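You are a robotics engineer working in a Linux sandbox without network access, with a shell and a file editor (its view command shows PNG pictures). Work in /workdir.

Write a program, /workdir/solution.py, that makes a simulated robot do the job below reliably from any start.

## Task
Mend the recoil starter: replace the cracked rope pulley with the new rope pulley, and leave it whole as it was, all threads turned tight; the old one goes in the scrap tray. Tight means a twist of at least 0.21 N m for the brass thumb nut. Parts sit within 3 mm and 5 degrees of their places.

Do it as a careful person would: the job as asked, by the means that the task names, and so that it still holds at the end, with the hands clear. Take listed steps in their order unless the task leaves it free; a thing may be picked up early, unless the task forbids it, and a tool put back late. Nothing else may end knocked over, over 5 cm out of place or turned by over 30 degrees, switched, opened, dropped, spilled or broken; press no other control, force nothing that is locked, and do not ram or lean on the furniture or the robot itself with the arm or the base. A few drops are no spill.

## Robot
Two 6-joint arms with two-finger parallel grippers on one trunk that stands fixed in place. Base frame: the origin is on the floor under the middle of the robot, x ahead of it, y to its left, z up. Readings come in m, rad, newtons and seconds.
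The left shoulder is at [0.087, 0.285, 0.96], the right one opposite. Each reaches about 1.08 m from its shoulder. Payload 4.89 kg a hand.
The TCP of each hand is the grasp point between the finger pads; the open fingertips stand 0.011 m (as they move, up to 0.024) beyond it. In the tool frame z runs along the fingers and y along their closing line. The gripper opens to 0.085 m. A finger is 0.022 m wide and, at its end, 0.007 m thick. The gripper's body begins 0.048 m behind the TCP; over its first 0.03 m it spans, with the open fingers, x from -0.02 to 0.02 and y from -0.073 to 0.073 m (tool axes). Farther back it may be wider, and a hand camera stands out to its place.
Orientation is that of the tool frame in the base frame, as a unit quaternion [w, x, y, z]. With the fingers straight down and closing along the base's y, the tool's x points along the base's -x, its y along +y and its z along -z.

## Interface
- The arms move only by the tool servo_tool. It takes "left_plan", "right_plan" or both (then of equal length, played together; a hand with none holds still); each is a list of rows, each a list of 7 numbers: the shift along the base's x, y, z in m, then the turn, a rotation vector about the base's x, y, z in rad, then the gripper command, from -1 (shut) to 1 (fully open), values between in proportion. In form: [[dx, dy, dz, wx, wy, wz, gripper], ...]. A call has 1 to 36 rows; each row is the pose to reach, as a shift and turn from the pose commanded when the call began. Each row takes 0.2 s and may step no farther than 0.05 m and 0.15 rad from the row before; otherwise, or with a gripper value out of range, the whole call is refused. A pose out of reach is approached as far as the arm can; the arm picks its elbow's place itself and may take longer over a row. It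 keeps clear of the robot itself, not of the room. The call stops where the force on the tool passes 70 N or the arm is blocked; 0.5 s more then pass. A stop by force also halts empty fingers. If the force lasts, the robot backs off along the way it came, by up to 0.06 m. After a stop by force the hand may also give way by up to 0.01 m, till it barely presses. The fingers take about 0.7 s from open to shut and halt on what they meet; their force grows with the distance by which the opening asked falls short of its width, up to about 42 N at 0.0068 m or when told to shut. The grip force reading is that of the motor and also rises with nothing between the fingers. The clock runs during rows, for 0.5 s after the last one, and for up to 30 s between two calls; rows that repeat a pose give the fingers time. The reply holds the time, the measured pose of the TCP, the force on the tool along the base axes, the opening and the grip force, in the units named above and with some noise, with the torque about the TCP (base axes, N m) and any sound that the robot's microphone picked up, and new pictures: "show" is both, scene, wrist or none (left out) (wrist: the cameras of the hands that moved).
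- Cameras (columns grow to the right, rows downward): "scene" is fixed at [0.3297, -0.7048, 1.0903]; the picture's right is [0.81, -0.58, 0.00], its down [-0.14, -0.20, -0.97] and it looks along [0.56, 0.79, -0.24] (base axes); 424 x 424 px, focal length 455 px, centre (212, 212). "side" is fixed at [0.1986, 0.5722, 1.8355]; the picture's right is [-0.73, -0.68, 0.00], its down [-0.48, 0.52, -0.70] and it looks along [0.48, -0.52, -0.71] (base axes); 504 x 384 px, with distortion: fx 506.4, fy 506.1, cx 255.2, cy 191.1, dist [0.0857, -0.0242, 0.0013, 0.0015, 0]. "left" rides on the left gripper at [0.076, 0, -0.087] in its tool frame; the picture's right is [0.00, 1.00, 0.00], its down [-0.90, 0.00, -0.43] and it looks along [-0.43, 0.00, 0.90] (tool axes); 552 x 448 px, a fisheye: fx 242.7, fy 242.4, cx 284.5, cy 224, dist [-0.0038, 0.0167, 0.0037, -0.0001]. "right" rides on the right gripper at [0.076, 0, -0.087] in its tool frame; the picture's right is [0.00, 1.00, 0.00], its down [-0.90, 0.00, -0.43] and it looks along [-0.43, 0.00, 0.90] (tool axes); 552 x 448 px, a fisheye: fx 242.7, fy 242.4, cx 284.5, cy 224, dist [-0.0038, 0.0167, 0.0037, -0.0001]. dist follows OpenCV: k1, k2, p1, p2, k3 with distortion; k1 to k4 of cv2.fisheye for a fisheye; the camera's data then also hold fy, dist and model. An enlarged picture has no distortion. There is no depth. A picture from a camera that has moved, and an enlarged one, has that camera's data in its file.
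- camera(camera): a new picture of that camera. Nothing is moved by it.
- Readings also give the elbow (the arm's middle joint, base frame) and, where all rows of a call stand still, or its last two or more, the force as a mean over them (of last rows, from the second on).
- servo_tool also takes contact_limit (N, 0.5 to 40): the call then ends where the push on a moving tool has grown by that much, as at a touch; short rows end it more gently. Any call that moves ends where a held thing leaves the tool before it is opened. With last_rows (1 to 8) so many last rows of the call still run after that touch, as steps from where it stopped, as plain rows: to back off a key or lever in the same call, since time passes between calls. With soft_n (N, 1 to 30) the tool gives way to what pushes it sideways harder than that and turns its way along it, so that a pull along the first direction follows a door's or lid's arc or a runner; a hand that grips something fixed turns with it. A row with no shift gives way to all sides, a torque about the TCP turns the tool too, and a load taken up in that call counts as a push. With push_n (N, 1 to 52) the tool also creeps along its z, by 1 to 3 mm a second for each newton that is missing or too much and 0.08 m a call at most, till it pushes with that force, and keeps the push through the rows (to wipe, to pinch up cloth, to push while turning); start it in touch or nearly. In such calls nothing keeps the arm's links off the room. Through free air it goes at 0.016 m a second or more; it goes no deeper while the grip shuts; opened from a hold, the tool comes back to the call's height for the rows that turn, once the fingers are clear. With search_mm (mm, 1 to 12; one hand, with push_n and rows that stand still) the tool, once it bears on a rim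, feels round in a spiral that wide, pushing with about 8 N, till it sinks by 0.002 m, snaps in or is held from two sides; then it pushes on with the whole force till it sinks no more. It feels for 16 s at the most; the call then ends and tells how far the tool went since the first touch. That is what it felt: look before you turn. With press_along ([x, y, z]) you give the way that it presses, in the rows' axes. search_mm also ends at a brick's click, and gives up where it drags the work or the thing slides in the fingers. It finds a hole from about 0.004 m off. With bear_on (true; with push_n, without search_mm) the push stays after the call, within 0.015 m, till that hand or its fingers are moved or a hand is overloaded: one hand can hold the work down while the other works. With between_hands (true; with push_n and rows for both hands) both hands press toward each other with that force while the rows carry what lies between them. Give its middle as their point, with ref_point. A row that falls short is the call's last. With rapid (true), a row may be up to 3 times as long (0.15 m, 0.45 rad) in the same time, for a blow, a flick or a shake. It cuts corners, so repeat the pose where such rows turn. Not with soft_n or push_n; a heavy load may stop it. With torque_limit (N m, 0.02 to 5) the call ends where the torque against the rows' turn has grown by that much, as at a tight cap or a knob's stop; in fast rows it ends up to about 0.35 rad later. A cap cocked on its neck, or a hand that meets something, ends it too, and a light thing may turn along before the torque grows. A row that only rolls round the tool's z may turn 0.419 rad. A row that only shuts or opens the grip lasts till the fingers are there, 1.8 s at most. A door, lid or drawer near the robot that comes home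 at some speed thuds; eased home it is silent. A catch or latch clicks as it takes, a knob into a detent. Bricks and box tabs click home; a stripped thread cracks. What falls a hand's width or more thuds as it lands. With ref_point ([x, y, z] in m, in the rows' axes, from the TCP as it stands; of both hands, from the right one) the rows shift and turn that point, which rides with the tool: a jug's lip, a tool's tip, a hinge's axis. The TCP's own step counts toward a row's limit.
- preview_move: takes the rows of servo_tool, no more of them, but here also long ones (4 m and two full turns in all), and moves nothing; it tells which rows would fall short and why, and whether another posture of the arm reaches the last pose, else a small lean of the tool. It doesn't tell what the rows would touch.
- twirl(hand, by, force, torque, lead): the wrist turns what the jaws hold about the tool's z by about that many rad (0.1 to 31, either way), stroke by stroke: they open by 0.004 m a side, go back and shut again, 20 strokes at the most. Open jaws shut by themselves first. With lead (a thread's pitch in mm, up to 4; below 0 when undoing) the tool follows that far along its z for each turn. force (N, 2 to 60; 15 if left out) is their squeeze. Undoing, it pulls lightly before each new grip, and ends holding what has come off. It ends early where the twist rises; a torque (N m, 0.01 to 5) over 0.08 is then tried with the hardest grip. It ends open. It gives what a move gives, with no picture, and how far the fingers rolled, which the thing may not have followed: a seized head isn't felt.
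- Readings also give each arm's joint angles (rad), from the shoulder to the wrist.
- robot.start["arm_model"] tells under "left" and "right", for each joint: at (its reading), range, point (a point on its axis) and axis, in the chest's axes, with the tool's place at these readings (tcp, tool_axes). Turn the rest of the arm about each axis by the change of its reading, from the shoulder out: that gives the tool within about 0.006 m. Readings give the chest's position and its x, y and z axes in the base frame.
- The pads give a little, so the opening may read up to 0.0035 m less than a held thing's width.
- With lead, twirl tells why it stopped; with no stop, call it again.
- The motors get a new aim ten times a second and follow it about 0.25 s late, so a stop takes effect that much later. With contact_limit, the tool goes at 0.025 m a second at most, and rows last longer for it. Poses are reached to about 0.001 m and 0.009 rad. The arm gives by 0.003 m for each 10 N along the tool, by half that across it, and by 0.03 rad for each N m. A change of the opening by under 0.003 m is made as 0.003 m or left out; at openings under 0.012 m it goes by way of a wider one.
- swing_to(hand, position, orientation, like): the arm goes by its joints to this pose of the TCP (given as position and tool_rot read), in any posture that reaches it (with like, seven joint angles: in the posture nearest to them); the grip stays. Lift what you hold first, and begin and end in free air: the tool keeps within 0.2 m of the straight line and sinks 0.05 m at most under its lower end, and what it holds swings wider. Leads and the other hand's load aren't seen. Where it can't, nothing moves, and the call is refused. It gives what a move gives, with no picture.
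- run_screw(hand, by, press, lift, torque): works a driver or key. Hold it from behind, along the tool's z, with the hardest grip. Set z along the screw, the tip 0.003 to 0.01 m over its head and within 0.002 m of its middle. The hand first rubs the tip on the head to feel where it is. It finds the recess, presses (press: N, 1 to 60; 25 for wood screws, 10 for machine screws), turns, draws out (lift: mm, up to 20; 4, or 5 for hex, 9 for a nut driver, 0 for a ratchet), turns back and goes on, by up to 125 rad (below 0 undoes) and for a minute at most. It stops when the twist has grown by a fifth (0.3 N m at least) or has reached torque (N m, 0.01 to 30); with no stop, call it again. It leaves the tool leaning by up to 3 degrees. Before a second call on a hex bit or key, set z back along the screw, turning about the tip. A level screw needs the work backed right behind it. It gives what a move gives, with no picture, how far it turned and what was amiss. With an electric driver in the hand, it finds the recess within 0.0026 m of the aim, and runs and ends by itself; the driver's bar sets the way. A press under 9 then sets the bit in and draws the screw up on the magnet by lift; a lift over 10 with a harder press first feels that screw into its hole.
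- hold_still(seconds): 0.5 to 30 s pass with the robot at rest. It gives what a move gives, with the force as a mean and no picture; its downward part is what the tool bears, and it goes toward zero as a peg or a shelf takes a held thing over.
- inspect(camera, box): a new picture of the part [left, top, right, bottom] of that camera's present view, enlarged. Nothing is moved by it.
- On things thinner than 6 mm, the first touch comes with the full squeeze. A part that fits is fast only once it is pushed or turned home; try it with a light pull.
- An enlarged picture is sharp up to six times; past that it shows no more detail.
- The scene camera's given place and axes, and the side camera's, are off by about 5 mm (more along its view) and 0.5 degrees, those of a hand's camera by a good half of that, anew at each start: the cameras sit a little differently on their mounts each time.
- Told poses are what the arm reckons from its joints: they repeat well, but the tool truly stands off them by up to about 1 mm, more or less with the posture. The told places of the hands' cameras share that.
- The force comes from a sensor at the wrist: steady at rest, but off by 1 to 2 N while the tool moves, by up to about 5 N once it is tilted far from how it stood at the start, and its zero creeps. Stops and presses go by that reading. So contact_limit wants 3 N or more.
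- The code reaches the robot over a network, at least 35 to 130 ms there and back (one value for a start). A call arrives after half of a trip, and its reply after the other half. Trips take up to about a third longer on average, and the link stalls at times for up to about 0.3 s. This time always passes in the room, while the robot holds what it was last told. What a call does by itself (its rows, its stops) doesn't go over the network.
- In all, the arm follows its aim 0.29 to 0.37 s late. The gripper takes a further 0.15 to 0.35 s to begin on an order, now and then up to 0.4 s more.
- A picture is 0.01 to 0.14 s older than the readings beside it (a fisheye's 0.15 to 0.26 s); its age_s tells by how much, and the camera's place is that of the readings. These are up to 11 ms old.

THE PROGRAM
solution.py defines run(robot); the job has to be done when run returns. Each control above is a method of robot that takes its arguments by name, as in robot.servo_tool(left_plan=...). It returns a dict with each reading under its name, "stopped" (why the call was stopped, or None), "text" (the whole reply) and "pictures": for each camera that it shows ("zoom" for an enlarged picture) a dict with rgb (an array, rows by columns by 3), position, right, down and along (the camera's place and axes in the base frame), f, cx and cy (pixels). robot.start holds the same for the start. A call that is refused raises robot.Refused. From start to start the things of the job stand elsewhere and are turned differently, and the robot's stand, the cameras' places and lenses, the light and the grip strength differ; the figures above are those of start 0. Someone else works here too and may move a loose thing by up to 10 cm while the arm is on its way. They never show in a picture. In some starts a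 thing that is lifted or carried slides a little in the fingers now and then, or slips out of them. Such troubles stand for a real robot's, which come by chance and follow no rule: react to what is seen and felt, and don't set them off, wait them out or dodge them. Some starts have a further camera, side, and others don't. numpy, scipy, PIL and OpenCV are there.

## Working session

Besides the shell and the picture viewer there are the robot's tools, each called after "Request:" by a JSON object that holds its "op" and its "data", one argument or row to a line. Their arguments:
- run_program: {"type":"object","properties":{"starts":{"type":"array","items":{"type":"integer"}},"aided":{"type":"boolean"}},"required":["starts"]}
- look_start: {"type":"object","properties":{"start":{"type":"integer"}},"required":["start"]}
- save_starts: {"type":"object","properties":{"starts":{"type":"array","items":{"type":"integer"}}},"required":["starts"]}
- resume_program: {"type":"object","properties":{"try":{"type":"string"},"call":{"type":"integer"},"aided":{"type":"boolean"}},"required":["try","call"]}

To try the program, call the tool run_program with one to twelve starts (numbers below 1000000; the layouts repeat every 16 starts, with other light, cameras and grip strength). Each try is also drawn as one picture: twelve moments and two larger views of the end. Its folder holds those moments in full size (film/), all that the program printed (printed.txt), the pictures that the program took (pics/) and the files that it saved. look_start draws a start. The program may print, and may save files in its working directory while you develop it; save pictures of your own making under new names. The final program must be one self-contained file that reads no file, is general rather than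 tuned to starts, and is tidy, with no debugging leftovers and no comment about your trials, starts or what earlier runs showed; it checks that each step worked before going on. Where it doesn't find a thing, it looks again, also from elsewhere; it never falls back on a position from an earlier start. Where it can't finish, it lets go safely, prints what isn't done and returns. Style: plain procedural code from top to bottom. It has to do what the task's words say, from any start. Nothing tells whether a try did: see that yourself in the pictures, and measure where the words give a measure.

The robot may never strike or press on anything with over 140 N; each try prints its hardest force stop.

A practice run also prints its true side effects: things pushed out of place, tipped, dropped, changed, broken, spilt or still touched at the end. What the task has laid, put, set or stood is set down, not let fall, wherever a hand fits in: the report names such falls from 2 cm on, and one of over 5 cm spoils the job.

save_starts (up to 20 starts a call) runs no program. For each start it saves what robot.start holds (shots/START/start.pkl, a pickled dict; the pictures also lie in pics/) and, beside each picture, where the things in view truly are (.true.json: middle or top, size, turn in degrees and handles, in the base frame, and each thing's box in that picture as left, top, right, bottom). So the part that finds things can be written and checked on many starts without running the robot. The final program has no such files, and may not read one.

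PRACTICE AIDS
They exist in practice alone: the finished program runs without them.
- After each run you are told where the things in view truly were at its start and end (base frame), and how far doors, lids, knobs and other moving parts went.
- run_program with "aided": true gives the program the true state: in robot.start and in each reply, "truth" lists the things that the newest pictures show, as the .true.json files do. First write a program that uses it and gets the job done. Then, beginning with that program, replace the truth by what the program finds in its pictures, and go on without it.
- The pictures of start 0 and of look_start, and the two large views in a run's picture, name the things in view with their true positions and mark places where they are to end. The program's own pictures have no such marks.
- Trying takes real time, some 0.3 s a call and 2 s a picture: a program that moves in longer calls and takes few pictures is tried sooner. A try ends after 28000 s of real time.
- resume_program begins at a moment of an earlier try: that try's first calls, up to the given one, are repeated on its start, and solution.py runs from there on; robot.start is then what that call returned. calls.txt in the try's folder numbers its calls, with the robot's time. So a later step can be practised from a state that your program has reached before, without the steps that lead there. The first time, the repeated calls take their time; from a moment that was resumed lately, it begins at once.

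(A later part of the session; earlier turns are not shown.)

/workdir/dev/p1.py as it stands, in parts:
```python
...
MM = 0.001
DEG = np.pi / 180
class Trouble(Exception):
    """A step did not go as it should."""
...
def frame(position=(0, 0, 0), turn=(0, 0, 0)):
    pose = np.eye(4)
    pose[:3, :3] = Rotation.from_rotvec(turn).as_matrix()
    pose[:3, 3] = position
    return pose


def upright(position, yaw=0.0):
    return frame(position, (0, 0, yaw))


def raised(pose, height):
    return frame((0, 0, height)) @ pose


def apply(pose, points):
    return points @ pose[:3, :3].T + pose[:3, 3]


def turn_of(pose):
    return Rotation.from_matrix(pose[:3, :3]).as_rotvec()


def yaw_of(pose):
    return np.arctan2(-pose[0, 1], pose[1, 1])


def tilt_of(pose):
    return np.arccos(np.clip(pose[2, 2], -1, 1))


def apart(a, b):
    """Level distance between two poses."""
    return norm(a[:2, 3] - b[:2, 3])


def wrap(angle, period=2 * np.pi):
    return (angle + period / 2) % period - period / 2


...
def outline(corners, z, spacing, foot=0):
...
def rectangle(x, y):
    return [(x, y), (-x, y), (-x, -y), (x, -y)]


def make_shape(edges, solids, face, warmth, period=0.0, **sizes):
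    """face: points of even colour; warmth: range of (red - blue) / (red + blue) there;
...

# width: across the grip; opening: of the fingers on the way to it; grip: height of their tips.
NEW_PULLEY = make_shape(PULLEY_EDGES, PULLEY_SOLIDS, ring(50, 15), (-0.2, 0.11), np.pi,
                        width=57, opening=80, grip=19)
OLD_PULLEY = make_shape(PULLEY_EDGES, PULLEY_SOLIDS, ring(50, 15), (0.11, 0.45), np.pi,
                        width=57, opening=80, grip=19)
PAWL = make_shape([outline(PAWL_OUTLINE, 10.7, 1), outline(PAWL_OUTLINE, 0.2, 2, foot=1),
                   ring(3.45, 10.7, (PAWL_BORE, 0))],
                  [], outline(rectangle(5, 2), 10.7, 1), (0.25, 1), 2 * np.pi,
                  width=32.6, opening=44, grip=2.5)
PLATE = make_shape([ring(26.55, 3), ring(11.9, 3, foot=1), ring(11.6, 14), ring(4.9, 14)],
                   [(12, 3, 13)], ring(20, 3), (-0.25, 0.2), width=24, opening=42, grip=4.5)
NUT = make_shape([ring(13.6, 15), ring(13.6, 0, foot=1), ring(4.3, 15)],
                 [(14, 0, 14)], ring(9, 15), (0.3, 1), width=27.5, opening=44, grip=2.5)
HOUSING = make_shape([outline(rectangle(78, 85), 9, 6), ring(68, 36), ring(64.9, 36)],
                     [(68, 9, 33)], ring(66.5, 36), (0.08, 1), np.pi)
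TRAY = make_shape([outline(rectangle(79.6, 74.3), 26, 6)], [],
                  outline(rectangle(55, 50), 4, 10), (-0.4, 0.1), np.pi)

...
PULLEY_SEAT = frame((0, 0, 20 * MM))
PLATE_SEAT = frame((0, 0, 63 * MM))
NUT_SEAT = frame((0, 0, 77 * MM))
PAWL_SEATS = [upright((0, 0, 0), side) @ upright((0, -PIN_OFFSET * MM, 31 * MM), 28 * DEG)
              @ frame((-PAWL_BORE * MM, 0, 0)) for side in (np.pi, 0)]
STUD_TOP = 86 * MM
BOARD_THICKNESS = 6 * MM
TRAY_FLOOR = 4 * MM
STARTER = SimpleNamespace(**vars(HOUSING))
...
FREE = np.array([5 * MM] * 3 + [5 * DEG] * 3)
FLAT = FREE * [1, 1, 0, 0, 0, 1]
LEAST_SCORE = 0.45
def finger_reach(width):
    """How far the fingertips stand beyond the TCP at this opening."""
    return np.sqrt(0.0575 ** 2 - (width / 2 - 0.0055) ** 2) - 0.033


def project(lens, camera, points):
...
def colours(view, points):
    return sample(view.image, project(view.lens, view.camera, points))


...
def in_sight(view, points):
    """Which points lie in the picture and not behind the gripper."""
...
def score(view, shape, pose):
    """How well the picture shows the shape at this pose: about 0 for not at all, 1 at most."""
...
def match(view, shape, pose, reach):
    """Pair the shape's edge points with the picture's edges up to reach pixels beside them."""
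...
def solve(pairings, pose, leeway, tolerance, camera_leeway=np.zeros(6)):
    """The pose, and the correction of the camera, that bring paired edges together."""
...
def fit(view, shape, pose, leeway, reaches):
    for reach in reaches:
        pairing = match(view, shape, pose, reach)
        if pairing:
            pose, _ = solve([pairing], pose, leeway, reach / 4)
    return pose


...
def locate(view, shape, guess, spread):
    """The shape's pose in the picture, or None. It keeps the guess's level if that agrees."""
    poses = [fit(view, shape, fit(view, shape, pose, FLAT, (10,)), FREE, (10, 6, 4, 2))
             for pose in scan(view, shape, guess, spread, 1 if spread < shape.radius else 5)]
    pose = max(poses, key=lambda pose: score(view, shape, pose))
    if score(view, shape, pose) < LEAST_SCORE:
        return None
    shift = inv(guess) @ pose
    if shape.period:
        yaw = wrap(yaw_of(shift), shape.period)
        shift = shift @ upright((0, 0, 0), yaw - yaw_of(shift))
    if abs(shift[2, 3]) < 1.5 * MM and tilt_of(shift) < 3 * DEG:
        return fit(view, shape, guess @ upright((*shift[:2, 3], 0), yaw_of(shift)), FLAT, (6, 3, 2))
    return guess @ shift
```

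View /workdir/tmp/a.png

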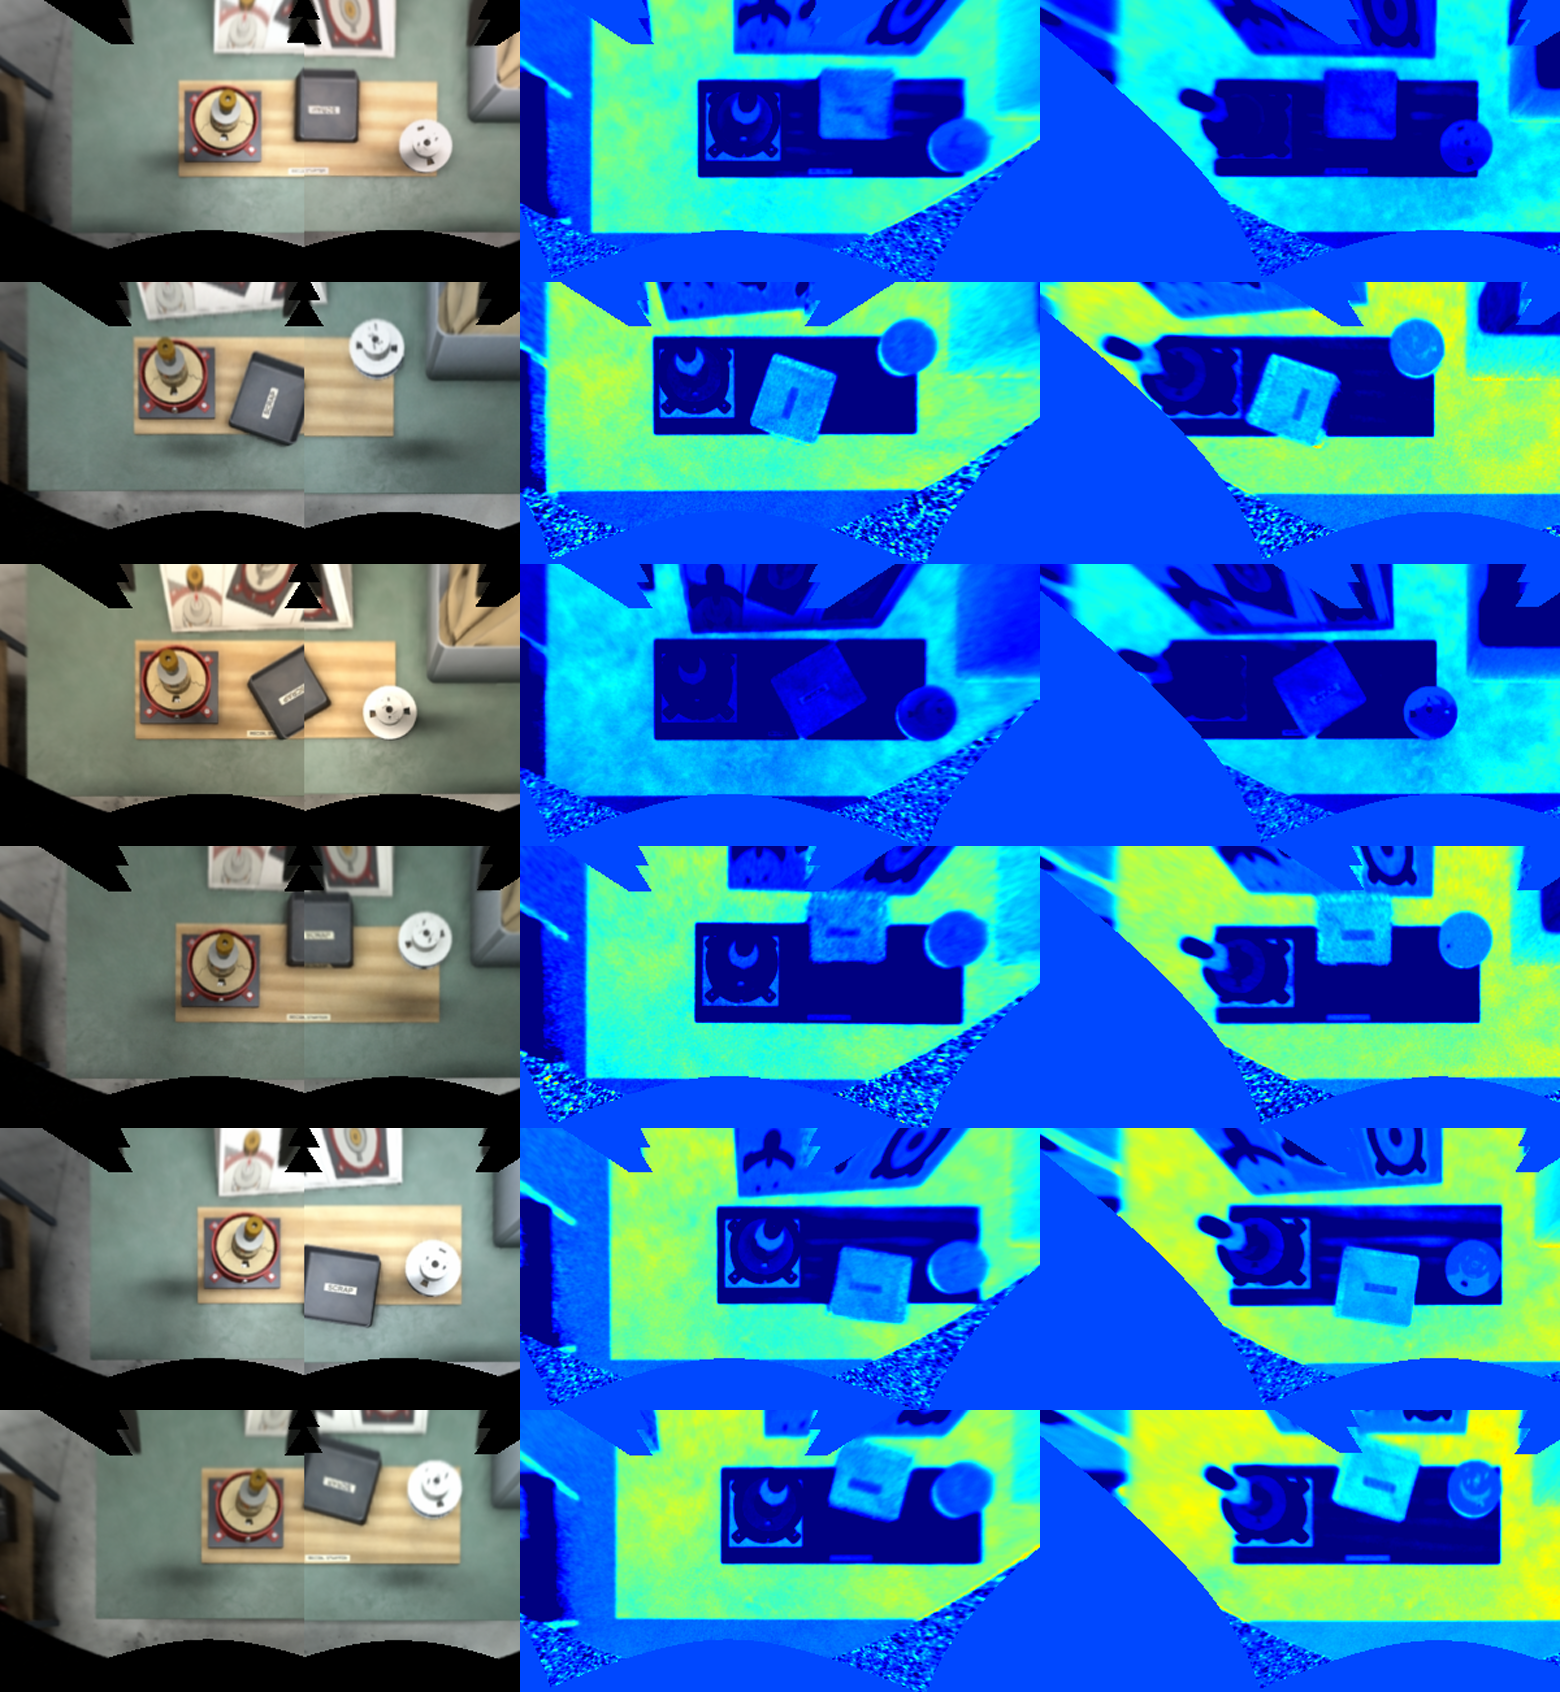

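```bash
cd /workdir; python3 - <<'EOF'
import re
s=open('dev/p1.py').read()
s=s.replace('''# width: across the grip; opening: of the fingers on the way to it; grip: height of their tips.
''','''# width: across the grip; opening: of the fingers on the way to it; grip: height of their tips;
# slack: how far one picture may misjudge its level.
''')
s=s.replace("width=57, opening=80, grip=19)","width=57, opening=80, grip=19, slack=0.6)")
s=s.replace("width=32.6, opening=44, grip=2.5)","width=32.6, opening=44, grip=2.5, slack=1.5)")
s=s.replace("(-0.25, 0.2), width=24, opening=42, grip=4.5)","(-0.25, 0.2),\n                   width=24, opening=42, grip=4.5, slack=1.2)")
s=s.replace("(0.3, 1), width=27.5, opening=44, grip=2.5)","(0.3, 1),\n                 width=27.5, opening=44, grip=2.5, slack=1.5)")
s=s.replace("(0.08, 1), np.pi)","(0.08, 1), np.pi, slack=3)")
s=s.replace('''TRAY = make_shape([outline(rectangle(79.6, 74.3), 26, 6)], [],
                  outline(rectangle(55, 50), 4, 10), (-0.4, 0.1), np.pi)''','''TRAY = make_shape([outline(rectangle(79.6, 74.3), 26, 6)], [],
                  outline(rectangle(72, 67), 10, 10), (-0.4, 0.12), np.pi, slack=3)''')
s=s.replace('''    if abs(shift[2, 3]) < 1.5 * MM and tilt_of(shift) < 3 * DEG:
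        return fit(view, shape, guess @ upright((*shift[:2, 3], 0), yaw_of(shift)), FLAT, (6, 3, 2))
    return guess @ shift
''','''    if tilt_of(shift) > 2 * DEG:
        return guess @ shift
    level = shift[2, 3] if abs(shift[2, 3]) > shape.slack else 0
    return fit(view, shape, guess @ upright((*shift[:2, 3], level), yaw_of(shift)), FLAT, (6, 3, 2))
''')
open('dev/p1.py','w').write(s)
EOF
cat > dev/p2.py <<'EOF'


# ---------------------------------------------------------------- moving

TOUCH = 3.0            # N
WRIST_RANGE = 2.88     # rad to either side; a full stroke is then eleven flats of the nut
UPRIGHT_REACH = 0.895  # from the arm's first axis, with the fingers straight down
MOST_LEAN = 0.55
HOVER = 0.06


def make_hand(robot, name):
    shoulder = np.add(robot.start["arm_model"][name]["point"][0], robot.start["chest position"])
    hand = SimpleNamespace(robot=robot, name=name, shoulder=shoulder[:2], command=1.0, held=None,
                           hold=None, correction=np.eye(4), calibrated=False)
    view = make_view(hand, read(hand, robot.camera(camera=name))["pictures"][name])
    hand.lens, hand.mount = view.lens, inv(hand.pose) @ view.camera
    return hand


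def read(hand, reply):
    w, x, y, z = reply[hand.name + "_tool_rot"]
    hand.pose = frame(reply[hand.name + "_position"], Rotation.from_quat([x, y, z, w]).as_rotvec())
    hand.width = reply[hand.name + "_grip_width"]
    hand.twist = reply[hand.name + "_ft_torque"][2]
    hand.wrist = reply[hand.name + "_joint angles"][-1]
    return reply


def look(hand, centre, radius):
    """A picture from the hand's camera, enlarged to show this far round a point."""
    camera = hand.pose @ hand.mount @ hand.correction
    half = hand.lens["f"] * radius / norm(centre - camera[:3, 3])
    if half > 170:
        return make_view(hand, read(hand, hand.robot.camera(camera=hand.name))["pictures"][hand.name])
    size = np.array(hand.lens["rgb"].shape[1::-1])
    middle = np.clip(project(hand.lens, camera, centre), half, size - half)
    box = [int(v) for v in (*(middle - half), *(middle + half))]
    return make_view(hand, read(hand, hand.robot.inspect(camera=hand.name, box=box))["pictures"]["zoom"])


def spot_check(hand, thing, spread):
    """Look for a thing close to where it should be. Returns its pose or None."""
    middle = apply(thing.pose, np.array([0, 0, min(thing.shape.height, 0.04) / 2]))
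    return locate(look(hand, middle, thing.shape.radius + spread), thing.shape, thing.pose, spread)


def servo(hand, rows, **limits):
    """Play the rows and tell whether something stopped them."""
    plan = [[*map(float, row), hand.command] for row in rows]
    reply = read(hand, hand.robot.servo_tool(**{hand.name + "_plan": plan}, **limits))
    thing = hand.held
    if thing:
        thing.pose = hand.pose @ hand.hold
        if hand.width < thing.shape.width - 4.5 * MM:
            hand.held, thing.fallen = None, True
            raise Trouble("it slipped out of the fingers")
    return bool(reply["stopped"])


def set_fingers(hand, width):
    hand.command = float(np.clip(width / 0.0425 - 1, -1, 1))
    servo(hand, np.zeros((2, 6)))


def roll(hand, angle, rise=0.0, **limits):
    """Turn the wrist, anticlockwise as seen from above."""
    count = int(abs(angle) / 0.41) + 1
    whole = np.array([0, 0, rise, *(-angle * hand.pose[:3, 2])])
    return servo(hand, [whole * k / count for k in range(1, count + 1)], **limits)


def step_to(hand, goal):
    return np.concatenate([goal[:3, 3] - hand.pose[:3, 3], turn_of(goal @ inv(hand.pose))])


def move(hand, goal):
    turn = wrap(hand.wrist + yaw_of(goal) - yaw_of(hand.pose)) - hand.wrist
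    if abs(turn) > 1.3:
        roll(hand, turn)
    whole = step_to(hand, goal)
    count = min(int(max(norm(whole[:3]) / 0.035, norm(whole[3:]) / 0.14)) + 1, 34)
    stopped = servo(hand, [whole * min(k / count, 1) for k in range(1, count + 3)])
    if stopped or norm(step_to(hand, goal)[:3]) > 6 * MM:
        raise Trouble(f"the {hand.name} hand cannot get there")


def aim(hand, goal):
    """Move, and correct the landing till it is within a few tenths of a millimetre."""
    for _ in range(4):
        off = step_to(hand, goal)
        if norm(off[:2]) < 0.3 * MM and abs(off[2]) < 0.6 * MM and norm(off[3:]) < 0.5 * DEG:
            return
        move(hand, goal)


def rise(hand, height):
    """Go straight up, as far as the arm reaches."""
    count = int(height / 0.025) + 1
    return servo(hand, [[0, 0, height * min(k / count, 1), 0, 0, 0] for k in range(1, count + 3)])


def sink(hand, goal, step):
    """Go down to the goal or to the first touch. Returns the height left over the goal."""
    whole = step_to(hand, goal)
    count = min(int(abs(whole[2]) / step) + 1, 34)
    rows = [[*whole[:2], whole[2] * min(k / count, 1), *whole[3:]] for k in range(1, count + 3)]
    servo(hand, rows, contact_limit=TOUCH)
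    return hand.pose[2, 3] - goal[2, 3]


def travel(hand, goal):
    """Go to the goal, gaining height first."""
    if apart(hand.pose, goal) > 5 * MM and goal[2, 3] > hand.pose[2, 3] + 3 * MM:
        rise(hand, min(goal[2, 3] - hand.pose[2, 3], 0.08))
    move(hand, goal)


def tool_pose(position, yaw, lean=0.0):
    """Fingers down, leaning toward yaw, with the camera behind them."""
    return upright(position, yaw) @ frame(turn=(0, np.pi - lean, 0))


def bearing(hand, pose):
    x, y = pose[:2, 3] - hand.shoulder
    return np.arctan2(y, x)


def lean_for(hand, pose):
    """How far the fingers must lean outward to reach that far."""
    return max(norm(pose[:2, 3] - hand.shoulder) - UPRIGHT_REACH, 0) / 0.24


def withdraw(hand):
    rest = tool_pose((hand.shoulder[0] + 0.45, hand.shoulder[1], 1.05), 0)
    if apart(hand.pose, rest) > 0.02:
        travel(hand, rest)


# ---------------------------------------------------------------- finding

def make_thing(name, shape, position):
    return SimpleNamespace(name=name, shape=shape, pose=frame(position), fallen=False)


def overlook(hand, position, radius):
    """A picture from high over a place, or from as near to that as the arm gets."""
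    out = position[:2] - (0.08, 0) - hand.shoulder
    over = hand.shoulder + out * min(1, 0.82 / norm(out))
    travel(hand, tool_pose((*over, position[2] + 0.25), 0, 0.2))
    return look(hand, position, radius)


def search(hand, thing, spread, levels=(0,)):
    """Look widely for a thing, from one place after another."""
    guess = upright(thing.pose[:3, 3], yaw_of(thing.pose))
    for side in ((0, 0, 0), (0, 0.12, 0), (0, -0.12, 0), (-0.12, 0, 0), (0.1, 0, 0)):
        view = overlook(hand, guess[:3, 3] + side, spread)
        for level in levels:
            pose = locate(view, thing.shape, raised(frame(side) @ guess, level), spread)
            if pose is not None:
                thing.pose = upright(pose[:3, 3], yaw_of(pose))
                return
    raise Trouble(f"the {thing.name} is nowhere to be seen")


def find(hand, thing, hover):
    """Bring the hand to hover(), which follows the thing's pose, and measure the thing from there."""
    for _ in range(4):
        travel(hand, hover())
        pose = spot_check(hand, thing, 0.02)
        if pose is None:
            search(hand, thing, 0.16)
            continue
        thing.pose = pose
        if apart(hand.pose, hover()) < 0.015:
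            return
    raise Trouble(f"the {thing.name} cannot be made out from close by")


def calibrate(hand, thing, hover, opening, height):
    """Learn how the camera sits on the hand: from views of a thing at three turns of the wrist,
    and from its level, felt at this height over its foot with the fingers at this opening."""
    find(hand, thing, lambda: raised(hover(), 0.01))
    above, pairings = hand.pose, []
    for turn in (1.4, -1.4, 0):
        move(hand, above @ frame(turn=(0, 0, turn)))
        view = look(hand, thing.pose[:3, 3] + (0, 0, height / 2), thing.shape.radius * 0.5 + 0.04)
        pose = locate(view, thing.shape, thing.pose, 0.02)
        if pose is None:
            raise Trouble(f"lost sight of the {thing.name}")
        pairings.append(match(view, thing.shape, fit(view, thing.shape, pose, FREE, (3, 2)), 2))
    camera_leeway = np.array([3 * MM, 3 * MM, 6 * MM] + [0.3 * DEG] * 3)
    thing.pose, _ = solve(pairings, thing.pose, FREE, 20, camera_leeway)

    set_fingers(hand, opening)
    tips = np.array([(x, 0, finger_reach(opening)) for x in (-0.011, 0.011)])
    goal = hover()
    goal = raised(goal, thing.pose[2, 3] + height - apply(goal, tips)[:, 2].min())
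    move(hand, raised(goal, 0.02))
    if not 2 * MM < sink(hand, raised(goal, -0.015), 1.5 * MM) < 0.028:
        raise Trouble(f"the {thing.name} is not where the fingers feel for it")
    thing.pose[2, 3] = apply(hand.pose, tips)[:, 2].min() - height
    rise(hand, 0.025)
    pose, correction = solve(pairings, thing.pose, FREE * [1, 1, 0, 1, 1, 1], 2, camera_leeway)
    for view, *_ in pairings:
        view.camera = view.camera @ correction
        if score(view, thing.shape, pose) < LEAST_SCORE:
            raise Trouble(f"the views of the {thing.name} disagree")
    thing.pose = upright(pose[:3, 3], yaw_of(pose))
    hand.correction, hand.calibrated = hand.correction @ correction, True


def map_bench(job):
    """Note for each point of the bench how far the bare green top reaches round it."""
    step = 4 * MM
    x, y = np.meshgrid(np.arange(-0.36, 0.2, step), np.arange(-0.65, 0.45, step))
    job.grid = job.starter.pose[:3, 3] + np.dstack([x, y, np.full_like(x, -BOARD_THICKNESS)])
    bare = np.zeros(x.shape, bool)
    for hand, side in ((job.right, -0.35), (job.left, 0)):
        view = overlook(hand, job.starter.pose[:3, 3] + (-0.03, side, 0), 1.0)
        red, green, blue = cv2.split(cv2.GaussianBlur(colours(view, job.grid), (0, 0), 0.7))
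        tint = np.dstack([(green - other) / (green + other + 10) for other in (red, blue)])
        seen = in_sight(view, job.grid) & (green > 25) & (abs(y - side) < 0.38)
        greenness = tint.min(axis=2)
        bench = np.median(tint[seen & (greenness > np.percentile(greenness[seen], 70))], axis=0)
        bare |= seen & (tint > bench - (0.06, 0.035)).all(axis=2)
    bare = np.pad(cv2.medianBlur(bare.astype(np.uint8), 5), 1)
    job.room = cv2.distanceTransform(bare, cv2.DIST_L2, cv2.DIST_MASK_PRECISE)[1:-1, 1:-1] * step


def free_spot(job, thing, hands, near):
    """A bare spot for the thing, near a point and in easy reach of these hands."""
    room = job.room
    for other in job.parts + [job.tray] + job.obstacles:
        if other is not thing:
            distance = norm(job.grid[..., :2] - other.pose[:2, 3], axis=2)
            room = np.minimum(room, distance - other.shape.radius)
    for hand in hands:
        room = room * (norm(job.grid[..., :2] - hand.shoulder, axis=2) < UPRIGHT_REACH - 0.02)
    wanted = max(thing.shape.radius + 8 * MM, 0.055)
    merit = 30 * np.minimum(room, wanted) - norm(job.grid[..., :2] - near, axis=2)
    best = np.unravel_index(merit.argmax(), merit.shape)
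    if room[best] < 0.7 * wanted:
        raise Trouble("there is no free spot on the bench")
    return job.grid[best]


# ---------------------------------------------------------------- handling

def grip_pose(hand, thing, lean):
    """Pawls are taken by their ends, pulleys by the hub with a window toward the camera."""
    shape = thing.shape
    if lean:
        yaw = bearing(hand, thing.pose)
    elif shape is PAWL:
        yaw = yaw_of(thing.pose) + np.pi / 2
        if abs(wrap(yaw - bearing(hand, thing.pose))) > 2.7:
            yaw += np.pi
    else:
        yaw = wrap(yaw_of(thing.pose), np.pi) if shape.period else 0
    pads = thing.pose[:3, 3] + (0, 0, shape.grip + 4 * MM + 0.011 * np.sin(lean))
    return tool_pose(pads, yaw, lean) @ frame((0, 0, 4 * MM - finger_reach(shape.width)))


def reach_for(hand, thing, least_lean=0.0):
    """Bring the open fingers round a thing and see that it is still between them."""
    def grip():
        lean = max(lean_for(hand, thing.pose), least_lean)
        if lean > MOST_LEAN:
            raise Trouble(f"it is too far for the {hand.name} hand")
        return grip_pose(hand, thing, lean)

    def hover():
        return raised(grip(), HOVER)

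    shape = thing.shape
    if not hand.calibrated:
        calibrate(hand, thing, hover, shape.opening, 15 * MM)
    set_fingers(hand, shape.opening)
    find(hand, thing, hover)
    aim(hand, raised(grip(), 0.045))
    if sink(hand, grip(), 5 * MM) > 1.5 * MM:
        raise Trouble("the fingers met something on the way down")
    pose = spot_check(hand, thing, 8 * MM)
    if pose is None or apart(pose, thing.pose) > (shape.opening - shape.width) / 3:
        raise Trouble("it is no longer between the fingers")
    thing.pose = pose
    aim(hand, grip())


def close_on(hand, thing, squeeze=8 * MM):
    set_fingers(hand, thing.shape.width - squeeze)
    if abs(hand.width - thing.shape.width) > 3 * MM:
        set_fingers(hand, thing.shape.opening)
        raise Trouble("the fingers did not close on it properly")
    hand.held, hand.hold = thing, inv(hand.pose) @ thing.pose


def check_hold(hand):
    """Measure how the held thing sits in the fingers."""
    pose = spot_check(hand, hand.held, 8 * MM)
    if pose is None:
        raise Trouble("it cannot be made out in the fingers")
    hand.held.pose, hand.hold = pose, inv(hand.pose) @ pose


def take(hand, thing, least_lean=0.0):
    reach_for(hand, thing, least_lean)
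    close_on(hand, thing)


def lift(job, hand):
    """Raise the held thing off the stud, or clear of the low things on the bench."""
    pose = hand.held.pose
    clear = STUD_TOP + 6 * MM if apart(pose, job.starter.pose) < 0.1 else 0.04
    height = job.starter.pose[2, 3] + clear - pose[2, 3]
    if height > 0 and rise(hand, height):
        raise Trouble("it is caught on something")


def carrying_pose(hand, position):
    """The tool's pose that has the held thing upright at this position."""
    leaning = hand.pose[2, 2] > -0.998
    yaw = bearing(hand, frame(position)) if leaning else 0
    return upright(position, yaw_of(hand.held.pose) + yaw - yaw_of(hand.pose)) @ inv(hand.hold)


def level_with(hand, goal):
    """The goal, but no lower than the hand is now."""
    return raised(goal, max(hand.pose[2, 3] - goal[2, 3], 0.03))


def lower_onto(hand, position, slack):
    """Lower the held thing till it stands at this position; tell whether it does."""
    check_hold(hand)
    goal = carrying_pose(hand, position)
    move(hand, level_with(hand, goal))
    sink(hand, raised(goal, slack + 4 * MM), 5 * MM)
    return abs(sink(hand, raised(goal, -slack - 2 * MM), 2 * MM) - slack - 2 * MM) < slack


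def release(hand):
    """Let go, back off and see that the thing stands as it was set."""
    thing, hand.held = hand.held, None
    set_fingers(hand, thing.shape.opening)
    rise(hand, HOVER)
    thing.pose = upright(thing.pose[:3, 3], yaw_of(thing.pose))
    pose = spot_check(hand, thing, 0.015)
    if pose is None:
        raise Trouble("it did not stay where it was set")
    thing.pose = pose


def park(job, hand, hands=()):
    """Set the held thing on the bench, on the hand's side or where all these hands reach it."""
    thing = hand.held
    lift(job, hand)
    beside = hand is job.left and not hands
    near = job.starter.pose[:2, 3] + (0, 0.15) if beside else thing.pose[:2, 3] * (1, 0.5)
    spot = free_spot(job, thing, hands or [hand], near)
    move(hand, level_with(hand, carrying_pose(hand, spot)))
    if not lower_onto(hand, spot, 4 * MM):
        job.obstacles.append(make_thing("obstacle", NUT, spot))
        raise Trouble("the spot on the bench is not free")
    release(hand)


def hand_over(job, thing, giver, taker):
    map_bench(job)
    withdraw(taker)
    take(giver, thing)
    park(job, giver, [giver, taker])
    withdraw(giver)


def over_starter(job, hand, seat, yaw_period):
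    """Carry the held thing over its seat, given in the housing's frame; returns the seat's pose."""
    def seat_pose():
        pose = job.starter.pose @ seat
        turn = yaw_of(hand.held.pose) - yaw_of(hand.pose) - yaw_of(pose)
        return pose @ upright((0, 0, 0), turn - wrap(turn, yaw_period) if yaw_period else turn)

    find(hand, job.starter, lambda: raised(seat_pose() @ inv(hand.hold), STUD_TOP + 6 * MM - seat[2, 3]))
    return seat_pose()


def slide_on(hand, seat, depth):
    """Slide the held thing down its pin, whose top is depth over the seat, feeling round for it."""
    for x, y in ((0, 0), (0, 0), (1, 0), (-1, 0), (0, 1), (0, -1), (2, 0), (-2, 0)):
        check_hold(hand)
        if tilt_of(hand.held.pose) > 8 * DEG:
            raise Trouble("it has turned in the fingers")
        goal = seat @ inv(hand.hold) @ frame((0.8 * MM * x, 0.8 * MM * y, 0))
        entry = raised(goal, depth + 3 * MM)
        if hand.pose[2, 3] > entry[2, 3] + 5 * MM:
            aim(hand, level_with(hand, goal))
            sink(hand, entry, 5 * MM)
        aim(hand, entry)
        if sink(hand, raised(goal, -2.5 * MM), 2 * MM) < 4 * MM:
            return
        rise(hand, max(entry[2, 3] - hand.pose[2, 3], 2 * MM))
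    raise Trouble("it does not go onto its pin")


def check_seated(thing, seat):
    off = inv(seat) @ thing.pose
    turned = abs(wrap(yaw_of(off), thing.shape.period)) if thing.shape.period else 0
    if norm(off[:3, 3]) > 2 * MM or max(tilt_of(off), turned) > 3.5 * DEG:
        raise Trouble("it does not sit on its seat")


# ---------------------------------------------------------------- the nut

PITCH = 1.25 * MM
STROKE = 2 * WRIST_RANGE
TIGHT = 0.33           # N m aimed at
TIGHT_ENOUGH = 0.25


def regrip_nut(hand, nut, wrist, squeeze):
    """Let go of the threaded nut, turn the wrist back to this angle and take the nut again."""
    if hand.held:
        hand.held = None
        set_fingers(hand, 0.038)
    roll(hand, wrist - hand.wrist)
    position = grip_pose(hand, nut, 0)[:3, 3]
    aim(hand, tool_pose(position, yaw_of(hand.pose)))
    close_on(hand, nut, squeeze)


def holds_fast(hand):
    """Pull lightly to feel whether the held nut is on its thread."""
    start = hand.pose[2, 3]
    servo(hand, [[0, 0, min(k, 4) * MM, 0, 0, 0] for k in range(1, 7)], contact_limit=TOUCH + 1)
    return hand.pose[2, 3] - start < 2 * MM


def recentre(job, nut):
    nut.pose = upright((*job.starter.pose[:2, 3], nut.pose[2, 3]))


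def unscrew(job, hand, nut):
    reach_for(hand, nut)
    for _ in range(12):
        regrip_nut(hand, nut, -WRIST_RANGE, 8 * MM)
        roll(hand, STROKE, PITCH * STROKE / (2 * np.pi) + 0.7 * MM)
        if not holds_fast(hand):
            nut.threaded = False
            return
        recentre(job, nut)
    raise Trouble("it does not come off")


def run_down(hand):
    """One stroke down the thread; tells whether the nut has met its seat."""
    angle = -WRIST_RANGE - hand.wrist
    return roll(hand, angle, PITCH * angle / (2 * np.pi), torque_limit=0.1)


def start_thread(job, hand, nut):
    take(hand, nut)
    lift(job, hand)
    seat = over_starter(job, hand, frame((0, 0, STUD_TOP)), 0)
    check_hold(hand)
    middle = apply(hand.hold, np.array([0, 0, NUT.height / 2]))
    if norm(middle[:2]) > 1.5 * MM or tilt_of(nut.pose) > 2.5 * DEG:
        raise Trouble("it sits askew in the fingers")
    roll(hand, WRIST_RANGE - hand.wrist)
    goal = upright(seat[:3, 3], yaw_of(nut.pose)) @ inv(hand.hold)
    aim(hand, raised(goal, 4 * MM))
    sink(hand, raised(goal, -4 * MM), 2 * MM)
    servo(hand, [[0, 0, -MM, 0, 0, 0]] * 2)
    run_down(hand)
    if not holds_fast(hand):
        raise Trouble("the thread did not catch")
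    nut.threaded = True


def tighten(hand, nut):
    """Turn the seated nut in small steps till the twist is enough."""
    for _ in range(3):
        regrip_nut(hand, nut, hand.wrist + (60 if hand.wrist < 0 else -60) * DEG, 1.0)
        slack, most = hand.twist, 0.0
        for _ in range(25):
            servo(hand, [[0, 0, 0, 0, 0, -0.03]] * 3)
            most = max(most, hand.twist - slack)
            if most > TIGHT:
                break
        if most > TIGHT_ENOUGH:
            return
    raise Trouble("it does not get tight")


# ---------------------------------------------------------------- the steps of the job

def survey(job):
    """Find the starter, measure it and the left camera, and find the tray and the new pulley."""
    left, starter = job.left, job.starter
    if not left.calibrated:
        starter.shape = STARTER
        search(left, starter, 0.3, levels=(0, 0.025, -0.025, 0.05, -0.05))
        calibrate(left, starter, lambda: tool_pose(starter.pose[:3, 3] + (0, 0, 0.13), 0), 0, STARTER.height)
        starter.shape, starter.pose = HOUSING, upright(starter.pose[:3, 3], wrap(yaw_of(starter.pose), np.pi))
    map_bench(job)
    for thing in (job.tray, job.new):
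        thing.pose[2, 3] = starter.pose[2, 3]
        search(job.right, thing, 0.3)
    withdraw(job.right)


def on_starter(job, thing, seat):
    """Expect a part that has not been handled yet on its seat."""
    if thing.mounted:
        thing.pose, thing.mounted = job.starter.pose @ seat, False


def take_off_nut(job):
    on_starter(job, job.nut, NUT_SEAT)
    if job.nut.threaded:
        unscrew(job, job.left, job.nut)
    else:
        take(job.left, job.nut)
    park(job, job.left)


def take_off(job, thing, seat):
    on_starter(job, thing, seat)
    take(job.left, thing)
    park(job, job.left)


def scrap_old_pulley(job):
    old, tray, hand, other = job.old, job.tray, job.left, job.right
    on_starter(job, old, PULLEY_SEAT)
    if lean_for(hand, tray.pose) > max(0.35, lean_for(other, tray.pose)):
        hand, other = other, hand
    if lean_for(hand, old.pose) > 0.35 or (hand is job.right and apart(old.pose, job.starter.pose) < 0.1):
        hand_over(job, old, other, hand)
    withdraw(other)
    take(hand, old, lean_for(hand, tray.pose))
    lift(job, hand)
    find(hand, tray, lambda: level_with(hand, carrying_pose(hand, tray.pose[:3, 3] + (0, 0, 0.03))))
    if not lower_onto(hand, tray.pose[:3, 3] + (0, 0, TRAY_FLOOR), 8 * MM):
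        raise Trouble("it does not reach the tray's floor")
    release(hand)
    pose = spot_check(hand, tray, 0.02)
    if pose is None or apart(pose, old.pose) > 0.025:
        raise Trouble("it is not in the tray")


def fit_new_pulley(job):
    hand, new = job.left, job.new
    if lean_for(hand, new.pose) > 0:
        hand_over(job, new, job.right, hand)
    withdraw(job.right)
    take(hand, new)
    lift(job, hand)
    seat = over_starter(job, hand, PULLEY_SEAT, np.pi)
    slide_on(hand, seat, PLATE_SEAT[2, 3] - PULLEY_SEAT[2, 3])
    release(hand)
    check_seated(new, seat)


def fit_pawl(job, pawl, seat_on_pulley):
    hand, new = job.left, job.new
    take(hand, pawl)
    lift(job, hand)
    over_starter(job, hand, PULLEY_SEAT @ seat_on_pulley, 2 * np.pi)
    new.pose = job.starter.pose @ PULLEY_SEAT
    pose = spot_check(hand, new, 5 * MM)
    if pose is None:
        raise Trouble("the new pulley cannot be made out")
    seat = pose @ seat_on_pulley
    slide_on(hand, seat, 9 * MM)
    release(hand)
    check_seated(pawl, seat)


def fit_plate(job):
    hand = job.left
    take(hand, job.plate)
    lift(job, hand)
    seat = over_starter(job, hand, PLATE_SEAT, 0)
    slide_on(hand, seat, STUD_TOP - PLATE_SEAT[2, 3])
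    release(hand)
    check_seated(job.plate, seat)


def fit_nut(job):
    hand, nut = job.left, job.nut
    if nut.threaded:
        reach_for(hand, nut)
    else:
        start_thread(job, hand, nut)
    seat = job.starter.pose @ NUT_SEAT
    for _ in range(12):
        recentre(job, nut)
        regrip_nut(hand, nut, WRIST_RANGE, 5.5 * MM)
        if run_down(hand) and nut.pose[2, 3] < seat[2, 3] + 1.5 * MM:
            break
    else:
        raise Trouble("it does not run down to its seat")
    recentre(job, nut)
    tighten(hand, nut)
    release(hand)
    check_seated(nut, seat)


def free_hands(job):
    """Set down whatever a hand holds and get the hands up."""
    for hand in (job.left, job.right):
        if hand.held is job.nut and job.nut.threaded:
            hand.held = None
        for _ in range(3):
            try:
                if hand.held:
                    park(job, hand)
            except Trouble as trouble:
                print(f"While setting it down: {trouble}.")
        if hand.held:
            sink(hand, raised(hand.pose, -0.15), 5 * MM)
            hand.held = None
        if hand.pose[2, 3] < job.starter.pose[2, 3] + 0.125:
            set_fingers(hand, max(hand.width + 0.012, 0.04))
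            rise(hand, job.starter.pose[2, 3] + 0.13 - hand.pose[2, 3])


def persist(job, name, step, *arguments):
    """Do a step, beginning it again after any trouble. Tells whether it got done."""
    for _ in range(6):
        try:
            step(job, *arguments)
            return True
        except (Trouble, job.robot.Refused) as trouble:
            print(f"{name}: {trouble}.")
            free_hands(job)
    return False


def make_job(robot):
    job = SimpleNamespace(robot=robot, left=make_hand(robot, "left"), right=make_hand(robot, "right"),
                          obstacles=[])
    ahead = np.array([0.85, 0, 0.75])
    job.starter = make_thing("starter", STARTER, ahead + (0, 0.2, 0))
    job.tray = make_thing("scrap tray", TRAY, ahead + (0, -0.1, 0))
    job.new = make_thing("new pulley", NEW_PULLEY, ahead + (0, -0.15, 0))
    job.old = make_thing("cracked pulley", OLD_PULLEY, (0, 0, 0))
    job.nut = make_thing("thumb nut", NUT, (0, 0, 0))
    job.plate = make_thing("friction plate", PLATE, (0, 0, 0))
    job.pawls = [make_thing("pawl", PAWL, (0, 0, 0)) for _ in PAWL_SEATS]
    job.parts = [job.new, job.old, job.nut, job.plate, *job.pawls]
    for thing in job.parts:
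        thing.mounted = thing is not job.new
    job.nut.threaded = True
    return job


def run(robot):
    job = make_job(robot)
    steps = [("find the parts", survey),
             ("take off the thumb nut", take_off_nut),
             ("take off the friction plate", take_off, job.plate, PLATE_SEAT),
             ("take off the first pawl", take_off, job.pawls[0], PULLEY_SEAT @ PAWL_SEATS[0]),
             ("take off the second pawl", take_off, job.pawls[1], PULLEY_SEAT @ PAWL_SEATS[1]),
             ("lay the cracked pulley in the tray", scrap_old_pulley),
             ("fit the new pulley", fit_new_pulley),
             ("fit the first pawl", fit_pawl, job.pawls[0], PAWL_SEATS[0]),
             ("fit the second pawl", fit_pawl, job.pawls[1], PAWL_SEATS[1]),
             ("fit the friction plate", fit_plate),
             ("fit and tighten the thumb nut", fit_nut)]
    while steps and persist(job, *steps[0]):
        steps.pop(0)
    for hand in (job.left, job.right):
        persist(job, "withdraw", lambda job: withdraw(hand))
    print("Not done: " + "; ".join(step[0] for step in steps) if steps else "The starter is mended.")
EOF
cat > dev/wrap.py <<'EOF'


# ======================= development logging (not part of the final file)
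import pickle as _pk, time as _time, traceback as _tb, os as _os
_LOG = open("log.txt", "w"); _S = dict(t=0, n=0, truth=None, depth=0, views=0); _VIEWS = []
def _p(*a):
    _LOG.write("%3d %6.1f %s" % (_S["n"], _S["t"], " " * _S["depth"]) + " ".join(map(str, a)) + "\n"); _LOG.flush()
def _show(T):
    return "None" if T is None else "(%.1f %.1f %.1f y%.1f t%.1f)" % (*(T[:3, 3] * 1000), yaw_of(T) / DEG, min(tilt_of(T), np.pi - tilt_of(T)) / DEG)
def _name(shape):
    return [k for k, v in globals().items() if v is shape][0]
_TN = dict(NUT="brass thumb nut", PLATE="friction plate", PAWL="pawl", OLD_PULLEY="cracked rope pulley", NEW_PULLEY="new rope pulley", TRAY="scrap tray", HOUSING="starter housing", STARTER="starter housing")
_read = read
def read(hand, reply):
    _S["t"] = reply["time_s"]; _S["n"] += 1; _S["reply"] = reply
    if reply.get("truth"): _S["truth"] = reply["truth"]
    return _read(hand, reply)
_servo = servo
def servo(hand, rows, **limits):
    try: return _servo(hand, rows, **limits)
    finally:
        r = _S["reply"]
        _p(".", hand.name[0], _show(hand.pose), "w%.1f" % (hand.width * 1000), "F", r[hand.name + "_force"], "Tz", hand.twist, "j%.2f" % hand.wrist, limits or "", (r["stopped"] or "")[:110],
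           [l for l in r["text"].split("\n") if "sound" in l or "heard" in l] or "")
_mv = make_view
def make_view(hand, picture):
    v = _mv(hand, picture); v.n = _S["n"]; v.truth = _S["truth"]; return v
_locate = locate
def locate(view, shape, guess, spread):
    pose = _locate(view, shape, guess, spread); name = _name(shape)
    tr = [t for t in view.truth or [] if t["name"] == _TN.get(name)]
    ref = guess if pose is None else pose
    tr = min(tr, key=lambda t: norm(np.array(t["centre"][:2]) - ref[:2, 3])) if tr else None
    _p("locate", name, "guess", _show(guess), "->", _show(pose), "s%.2f" % (score(view, shape, pose) if pose is not None else 0),
       "true (%.0f %.0f %.0f y%.0f t%.0f)" % (tr["centre"][0] * 1000, tr["centre"][1] * 1000, tr["foot_top_z"][0] * 1000, tr["yaw"], tr["tilt"]) if tr else "")
    _VIEWS.append(dict(n=view.n, png=cv2.imencode(".png", view.lens["rgb"])[1], lens={k: v for k, v in view.lens.items() if k != "rgb"}, camera=view.camera, tool=view.tool, width=view.width,
                       held=view.held and (_name(view.held[0]), view.held[1]), shape=name, guess=guess, spread=spread, pose=pose, truth=tr))
    return pose
def _trace(name):
    f = globals()[name]
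    def g(*a, **k):
        _p(">", name, *[getattr(x, "name", x if isinstance(x, str) else "") for x in a]); _S["depth"] += 1
        try: return f(*a, **k)
        except Trouble as e: _p("! TROUBLE", name, e); raise
        finally: _S["depth"] -= 1
    globals()[name] = g
for _n in "persist search calibrate map_bench reach_for close_on park release hand_over slide_on tighten start_thread free_hands lower_onto".split(): _trace(_n)
_run = run
def run(robot):
    try: _run(robot)
    except Exception: _p(_tb.format_exc()); raise
    finally: _pk.dump(_VIEWS, open("views.pkl", "wb"))
EOF
cat > mk.sh <<'EOF'
#!/bin/sh
cd /workdir
if [ "$1" = final ]; then cat dev/p1.py dev/p2.py > solution.py; else cat dev/p1.py dev/p2.py dev/wrap.py > solution.py; fi
python3 -m py_compile solution.py && (python3 -m pyflakes solution.py 2>/dev/null; true)
EOF
chmod +x mk.sh; python3 - <<'EOF'
s=open('/workdir/dev/p2.py').read()
s=s.replace('''    view = make_view(hand, read(hand, robot.camera(camera=name))["pictures"][name])
''','''    view = make_view(hand, read(hand, robot.start)["pictures"][name])
''')
open('/workdir/dev/p2.py','w').write(s)
s=open('/workdir/dev/wrap.py').read()
s=s.replace('_S = dict(t=0, n=0,','_S = dict(t=0, n=-2,')
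open('/workdir/dev/wrap.py','w').write(s)
EOF
./mk.sh; grep -n "Tz\|T=" runs/011_start0/printed.txt | tail -32 | cut -c1-170 | awk 'NR%3==0'
```

```text
35:rows [0.  0.  0.  0.  0.  5.5] t=304.2 p=[0.8556, 0.1396, 0.8507] yaw=154.71 F=[-0.4, 0.4, 0.2] T=[-0.05, -0.04, 0.01] w=0.0358 gf=0.0 stop=None []
40:grip 0.036 t=311.4 p=[0.8555, 0.1394, 0.8498] yaw=-122.61 F=[0.0, 0.3, 0.6] T=[-0.05, 0.01, 0.01] w=0.0365 gf=0.0 stop=None
43:rows [ 0.    0.    0.    0.    0.   -0.03] t=317.4 p=[0.8555, 0.1396, 0.8499] yaw=113.26 F=[0.5, 0.4, 0.6] T=[-0.04, 0.06, 0.15] w=0.0272 gf=41.9 stop=None []
46:rows [ 0.    0.    0.    0.    0.   -0.03] t=321.5 p=[0.8555, 0.1396, 0.8499] yaw=108.07 F=[-0.2, 0.3, 0.7] T=[-0.07, -0.02, 0.19] w=0.0272 gf=41.7 stop=None []
49:rows [ 0.    0.    0.    0.    0.   -0.03] t=325.5 p=[0.8555, 0.1396, 0.8499] yaw=103.23 F=[-1.2, -0.3, 0.9] T=[0.01, -0.16, 0.3] w=0.0272 gf=41.8 stop=None []
52:rows [ 0.    0.    0.    0.    0.   -0.03] t=329.6 p=[0.8555, 0.1396, 0.8499] yaw=98.11 F=[-0.3, 0.3, 1.0] T=[-0.02, 0.22, 0.45] w=0.0272 gf=42.0 stop=None []
55:rows [ 0.    0.    0.    0.    0.   -0.03] t=333.6 p=[0.8555, 0.1398, 0.8499] yaw=93.00 F=[-0.7, -0.1, 1.3] T=[0.03, -0.04, 0.43] w=0.0275 gf=41.6 stop=None []
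58:rows [ 0.    0.    0.    0.    0.   -0.03] t=337.6 p=[0.8556, 0.1395, 0.8498] yaw=87.73 F=[-0.6, 1.1, 0.3] T=[-0.12, -0.3, 0.33] w=0.0282 gf=41.2 stop=None []
61:rows [ 0.    0.    0.    0.    0.   -0.03] t=341.6 p=[0.8556, 0.1396, 0.8498] yaw=82.46 F=[-0.5, 0.4, 1.3] T=[-0.07, -0.04, 0.27] w=0.0282 gf=41.9 stop=None []
64:rows [ 0.    0.    0.    0.    0.   -0.03] t=345.7 p=[0.8557, 0.1398, 0.8498] yaw=77.18 F=[-1.1, 0.1, 1.0] T=[0.0, -0.13, 0.21] w=0.0282 gf=41.8 stop=None []
```

```bash
cd /workdir; python3 - <<'EOF'
s=open('/workdir/dev/p2.py').read()
s=s.replace('''    """Let go of the threaded nut, turn the wrist back to this angle and take the nut again."""
''','''    """Let go of the threaded nut, turn the wrist back to this angle and take the nut again.
    Returns the twist that the sensor read while the fingers were free."""
''')
s=s.replace('''    aim(hand, tool_pose(position, yaw_of(hand.pose)))
    close_on(hand, nut, squeeze)
''','''    aim(hand, tool_pose(position, yaw_of(hand.pose)))
    zero = hand.twist
    close_on(hand, nut, squeeze)
    return zero
''')
s=s.replace('''        regrip_nut(hand, nut, hand.wrist + (60 if hand.wrist < 0 else -60) * DEG, 1.0)
        slack, most = hand.twist, 0.0
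''','''        zero = regrip_nut(hand, nut, hand.wrist + (60 if hand.wrist < 0 else -60) * DEG, 1.0)
        most = 0.0
''').replace("hand.twist - slack","hand.twist - zero")
open('/workdir/dev/p2.py','w').write(s)
EOF
./mk.sh
```

```text
(no output)
```

Request:
{"op": "run_program", "data": {
  "starts": [0],
  "aided": true
}}

```text
start 0: the program crashed; ended at 3 s after 2 calls; force stops 0; side effects: none; picture: runs/014_start0/film.png
truly, at the start (base frame, m): new rope pulley middle [0.928, -0.298, 0.766], turned -67.0 degrees; pawl middle [0.864, 0.126, 0.802], turned 28.0 degrees; pawl middle [0.846, 0.154, 0.802], turned -152.0 degrees; friction plate middle [0.855, 0.14, 0.816], turned -90.0 degrees; brass thumb nut middle [0.855, 0.14, 0.83], turned -90.0 degrees; cracked rope pulley middle [0.855, 0.14, 0.786], turned -90.0 degrees; scrap top [0.806, -0.07, 0.75], turned 59.0 degrees; scrap tray middle [0.806, -0.07, 0.759], turned 59.0 degrees; starter housing middle [0.855, 0.14, 0.789], turned -90.0 degrees
truly, at the end (base frame, m): new rope pulley middle [0.928, -0.298, 0.766], turned -67.0 degrees; pawl middle [0.864, 0.126, 0.802], turned 28.0 degrees; friction plate middle [0.855, 0.14, 0.816], turned -90.0 degrees; brass thumb nut middle [0.855, 0.14, 0.83], turned -90.0 degrees; cracked rope pulley middle [0.855, 0.14, 0.786], turned -90.0 degrees; scrap top [0.806, -0.07, 0.75], turned 59.0 degrees; starter housing middle [0.855, 0.14, 0.789], turned -90.0 degrees; scrap tray middle [0.806, -0.07, 0.759], turned 59.0 degrees; starter board middle [0.855, -0.06, 0.743], turned -90.0 degrees; recoil starter leaflet middle [1.138, 0.017, 0.873], turned -80.0 degrees
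Traceback (most recent call last):
  File "solution.py", line 1082, in run
    try: _run(robot)
         ~~~~^^^^^^^
  File "solution.py", line 1028, in run
    while steps and persist(job, *steps[0]):
                    ~~~~~~~^^^^^^^^^^^^^^^^
  File "solution.py", line 1075, in g
    try: return f(*a, **k)
                ~^^^^^^^^^
  File "solution.py", line 989, in persist
    step(job, *arguments)
    ~~~~^^^^^^^^^^^^^^^^^
  File "solution.py", line 858, in survey
    search(left, starter, 0.3, levels=(0, 0.025, -0.025, 0.05, -0.05))
    ~~~~~~^^^^^^^^^^^^^^^^^^^^^^^^^^^^^^^^^^^^^^^^^^^^^^^^^^^^^^^^^^^^
  File "solution.py", line 1075, in g
    try: return f(*a, **k)
                ~^^^^^^^^^
  File "solution.py", line 511, in search
    view = overlook(hand, guess[:3, 3] + side, spread)
  File "solution.py", line 504, in overlook
    return look(hand, position, radius)
  File "solution.py", line 388, in look
    return make_view(hand, read(hand, hand.robot.camera(camera=hand.name))["pictures"][hand.name])
                           ~~~~^^^^^^^^^^^^^^^^^^^^^^^^^^^^^^^^^^^^^^^^^^^
  File "solution.py", line 1047, in read
    _S["t"] = reply["time_s"]; _S["n"] += 1; _S["reply"] = reply
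              ~~~~~^^^^^^^^^^
KeyError: 'time_s'
```

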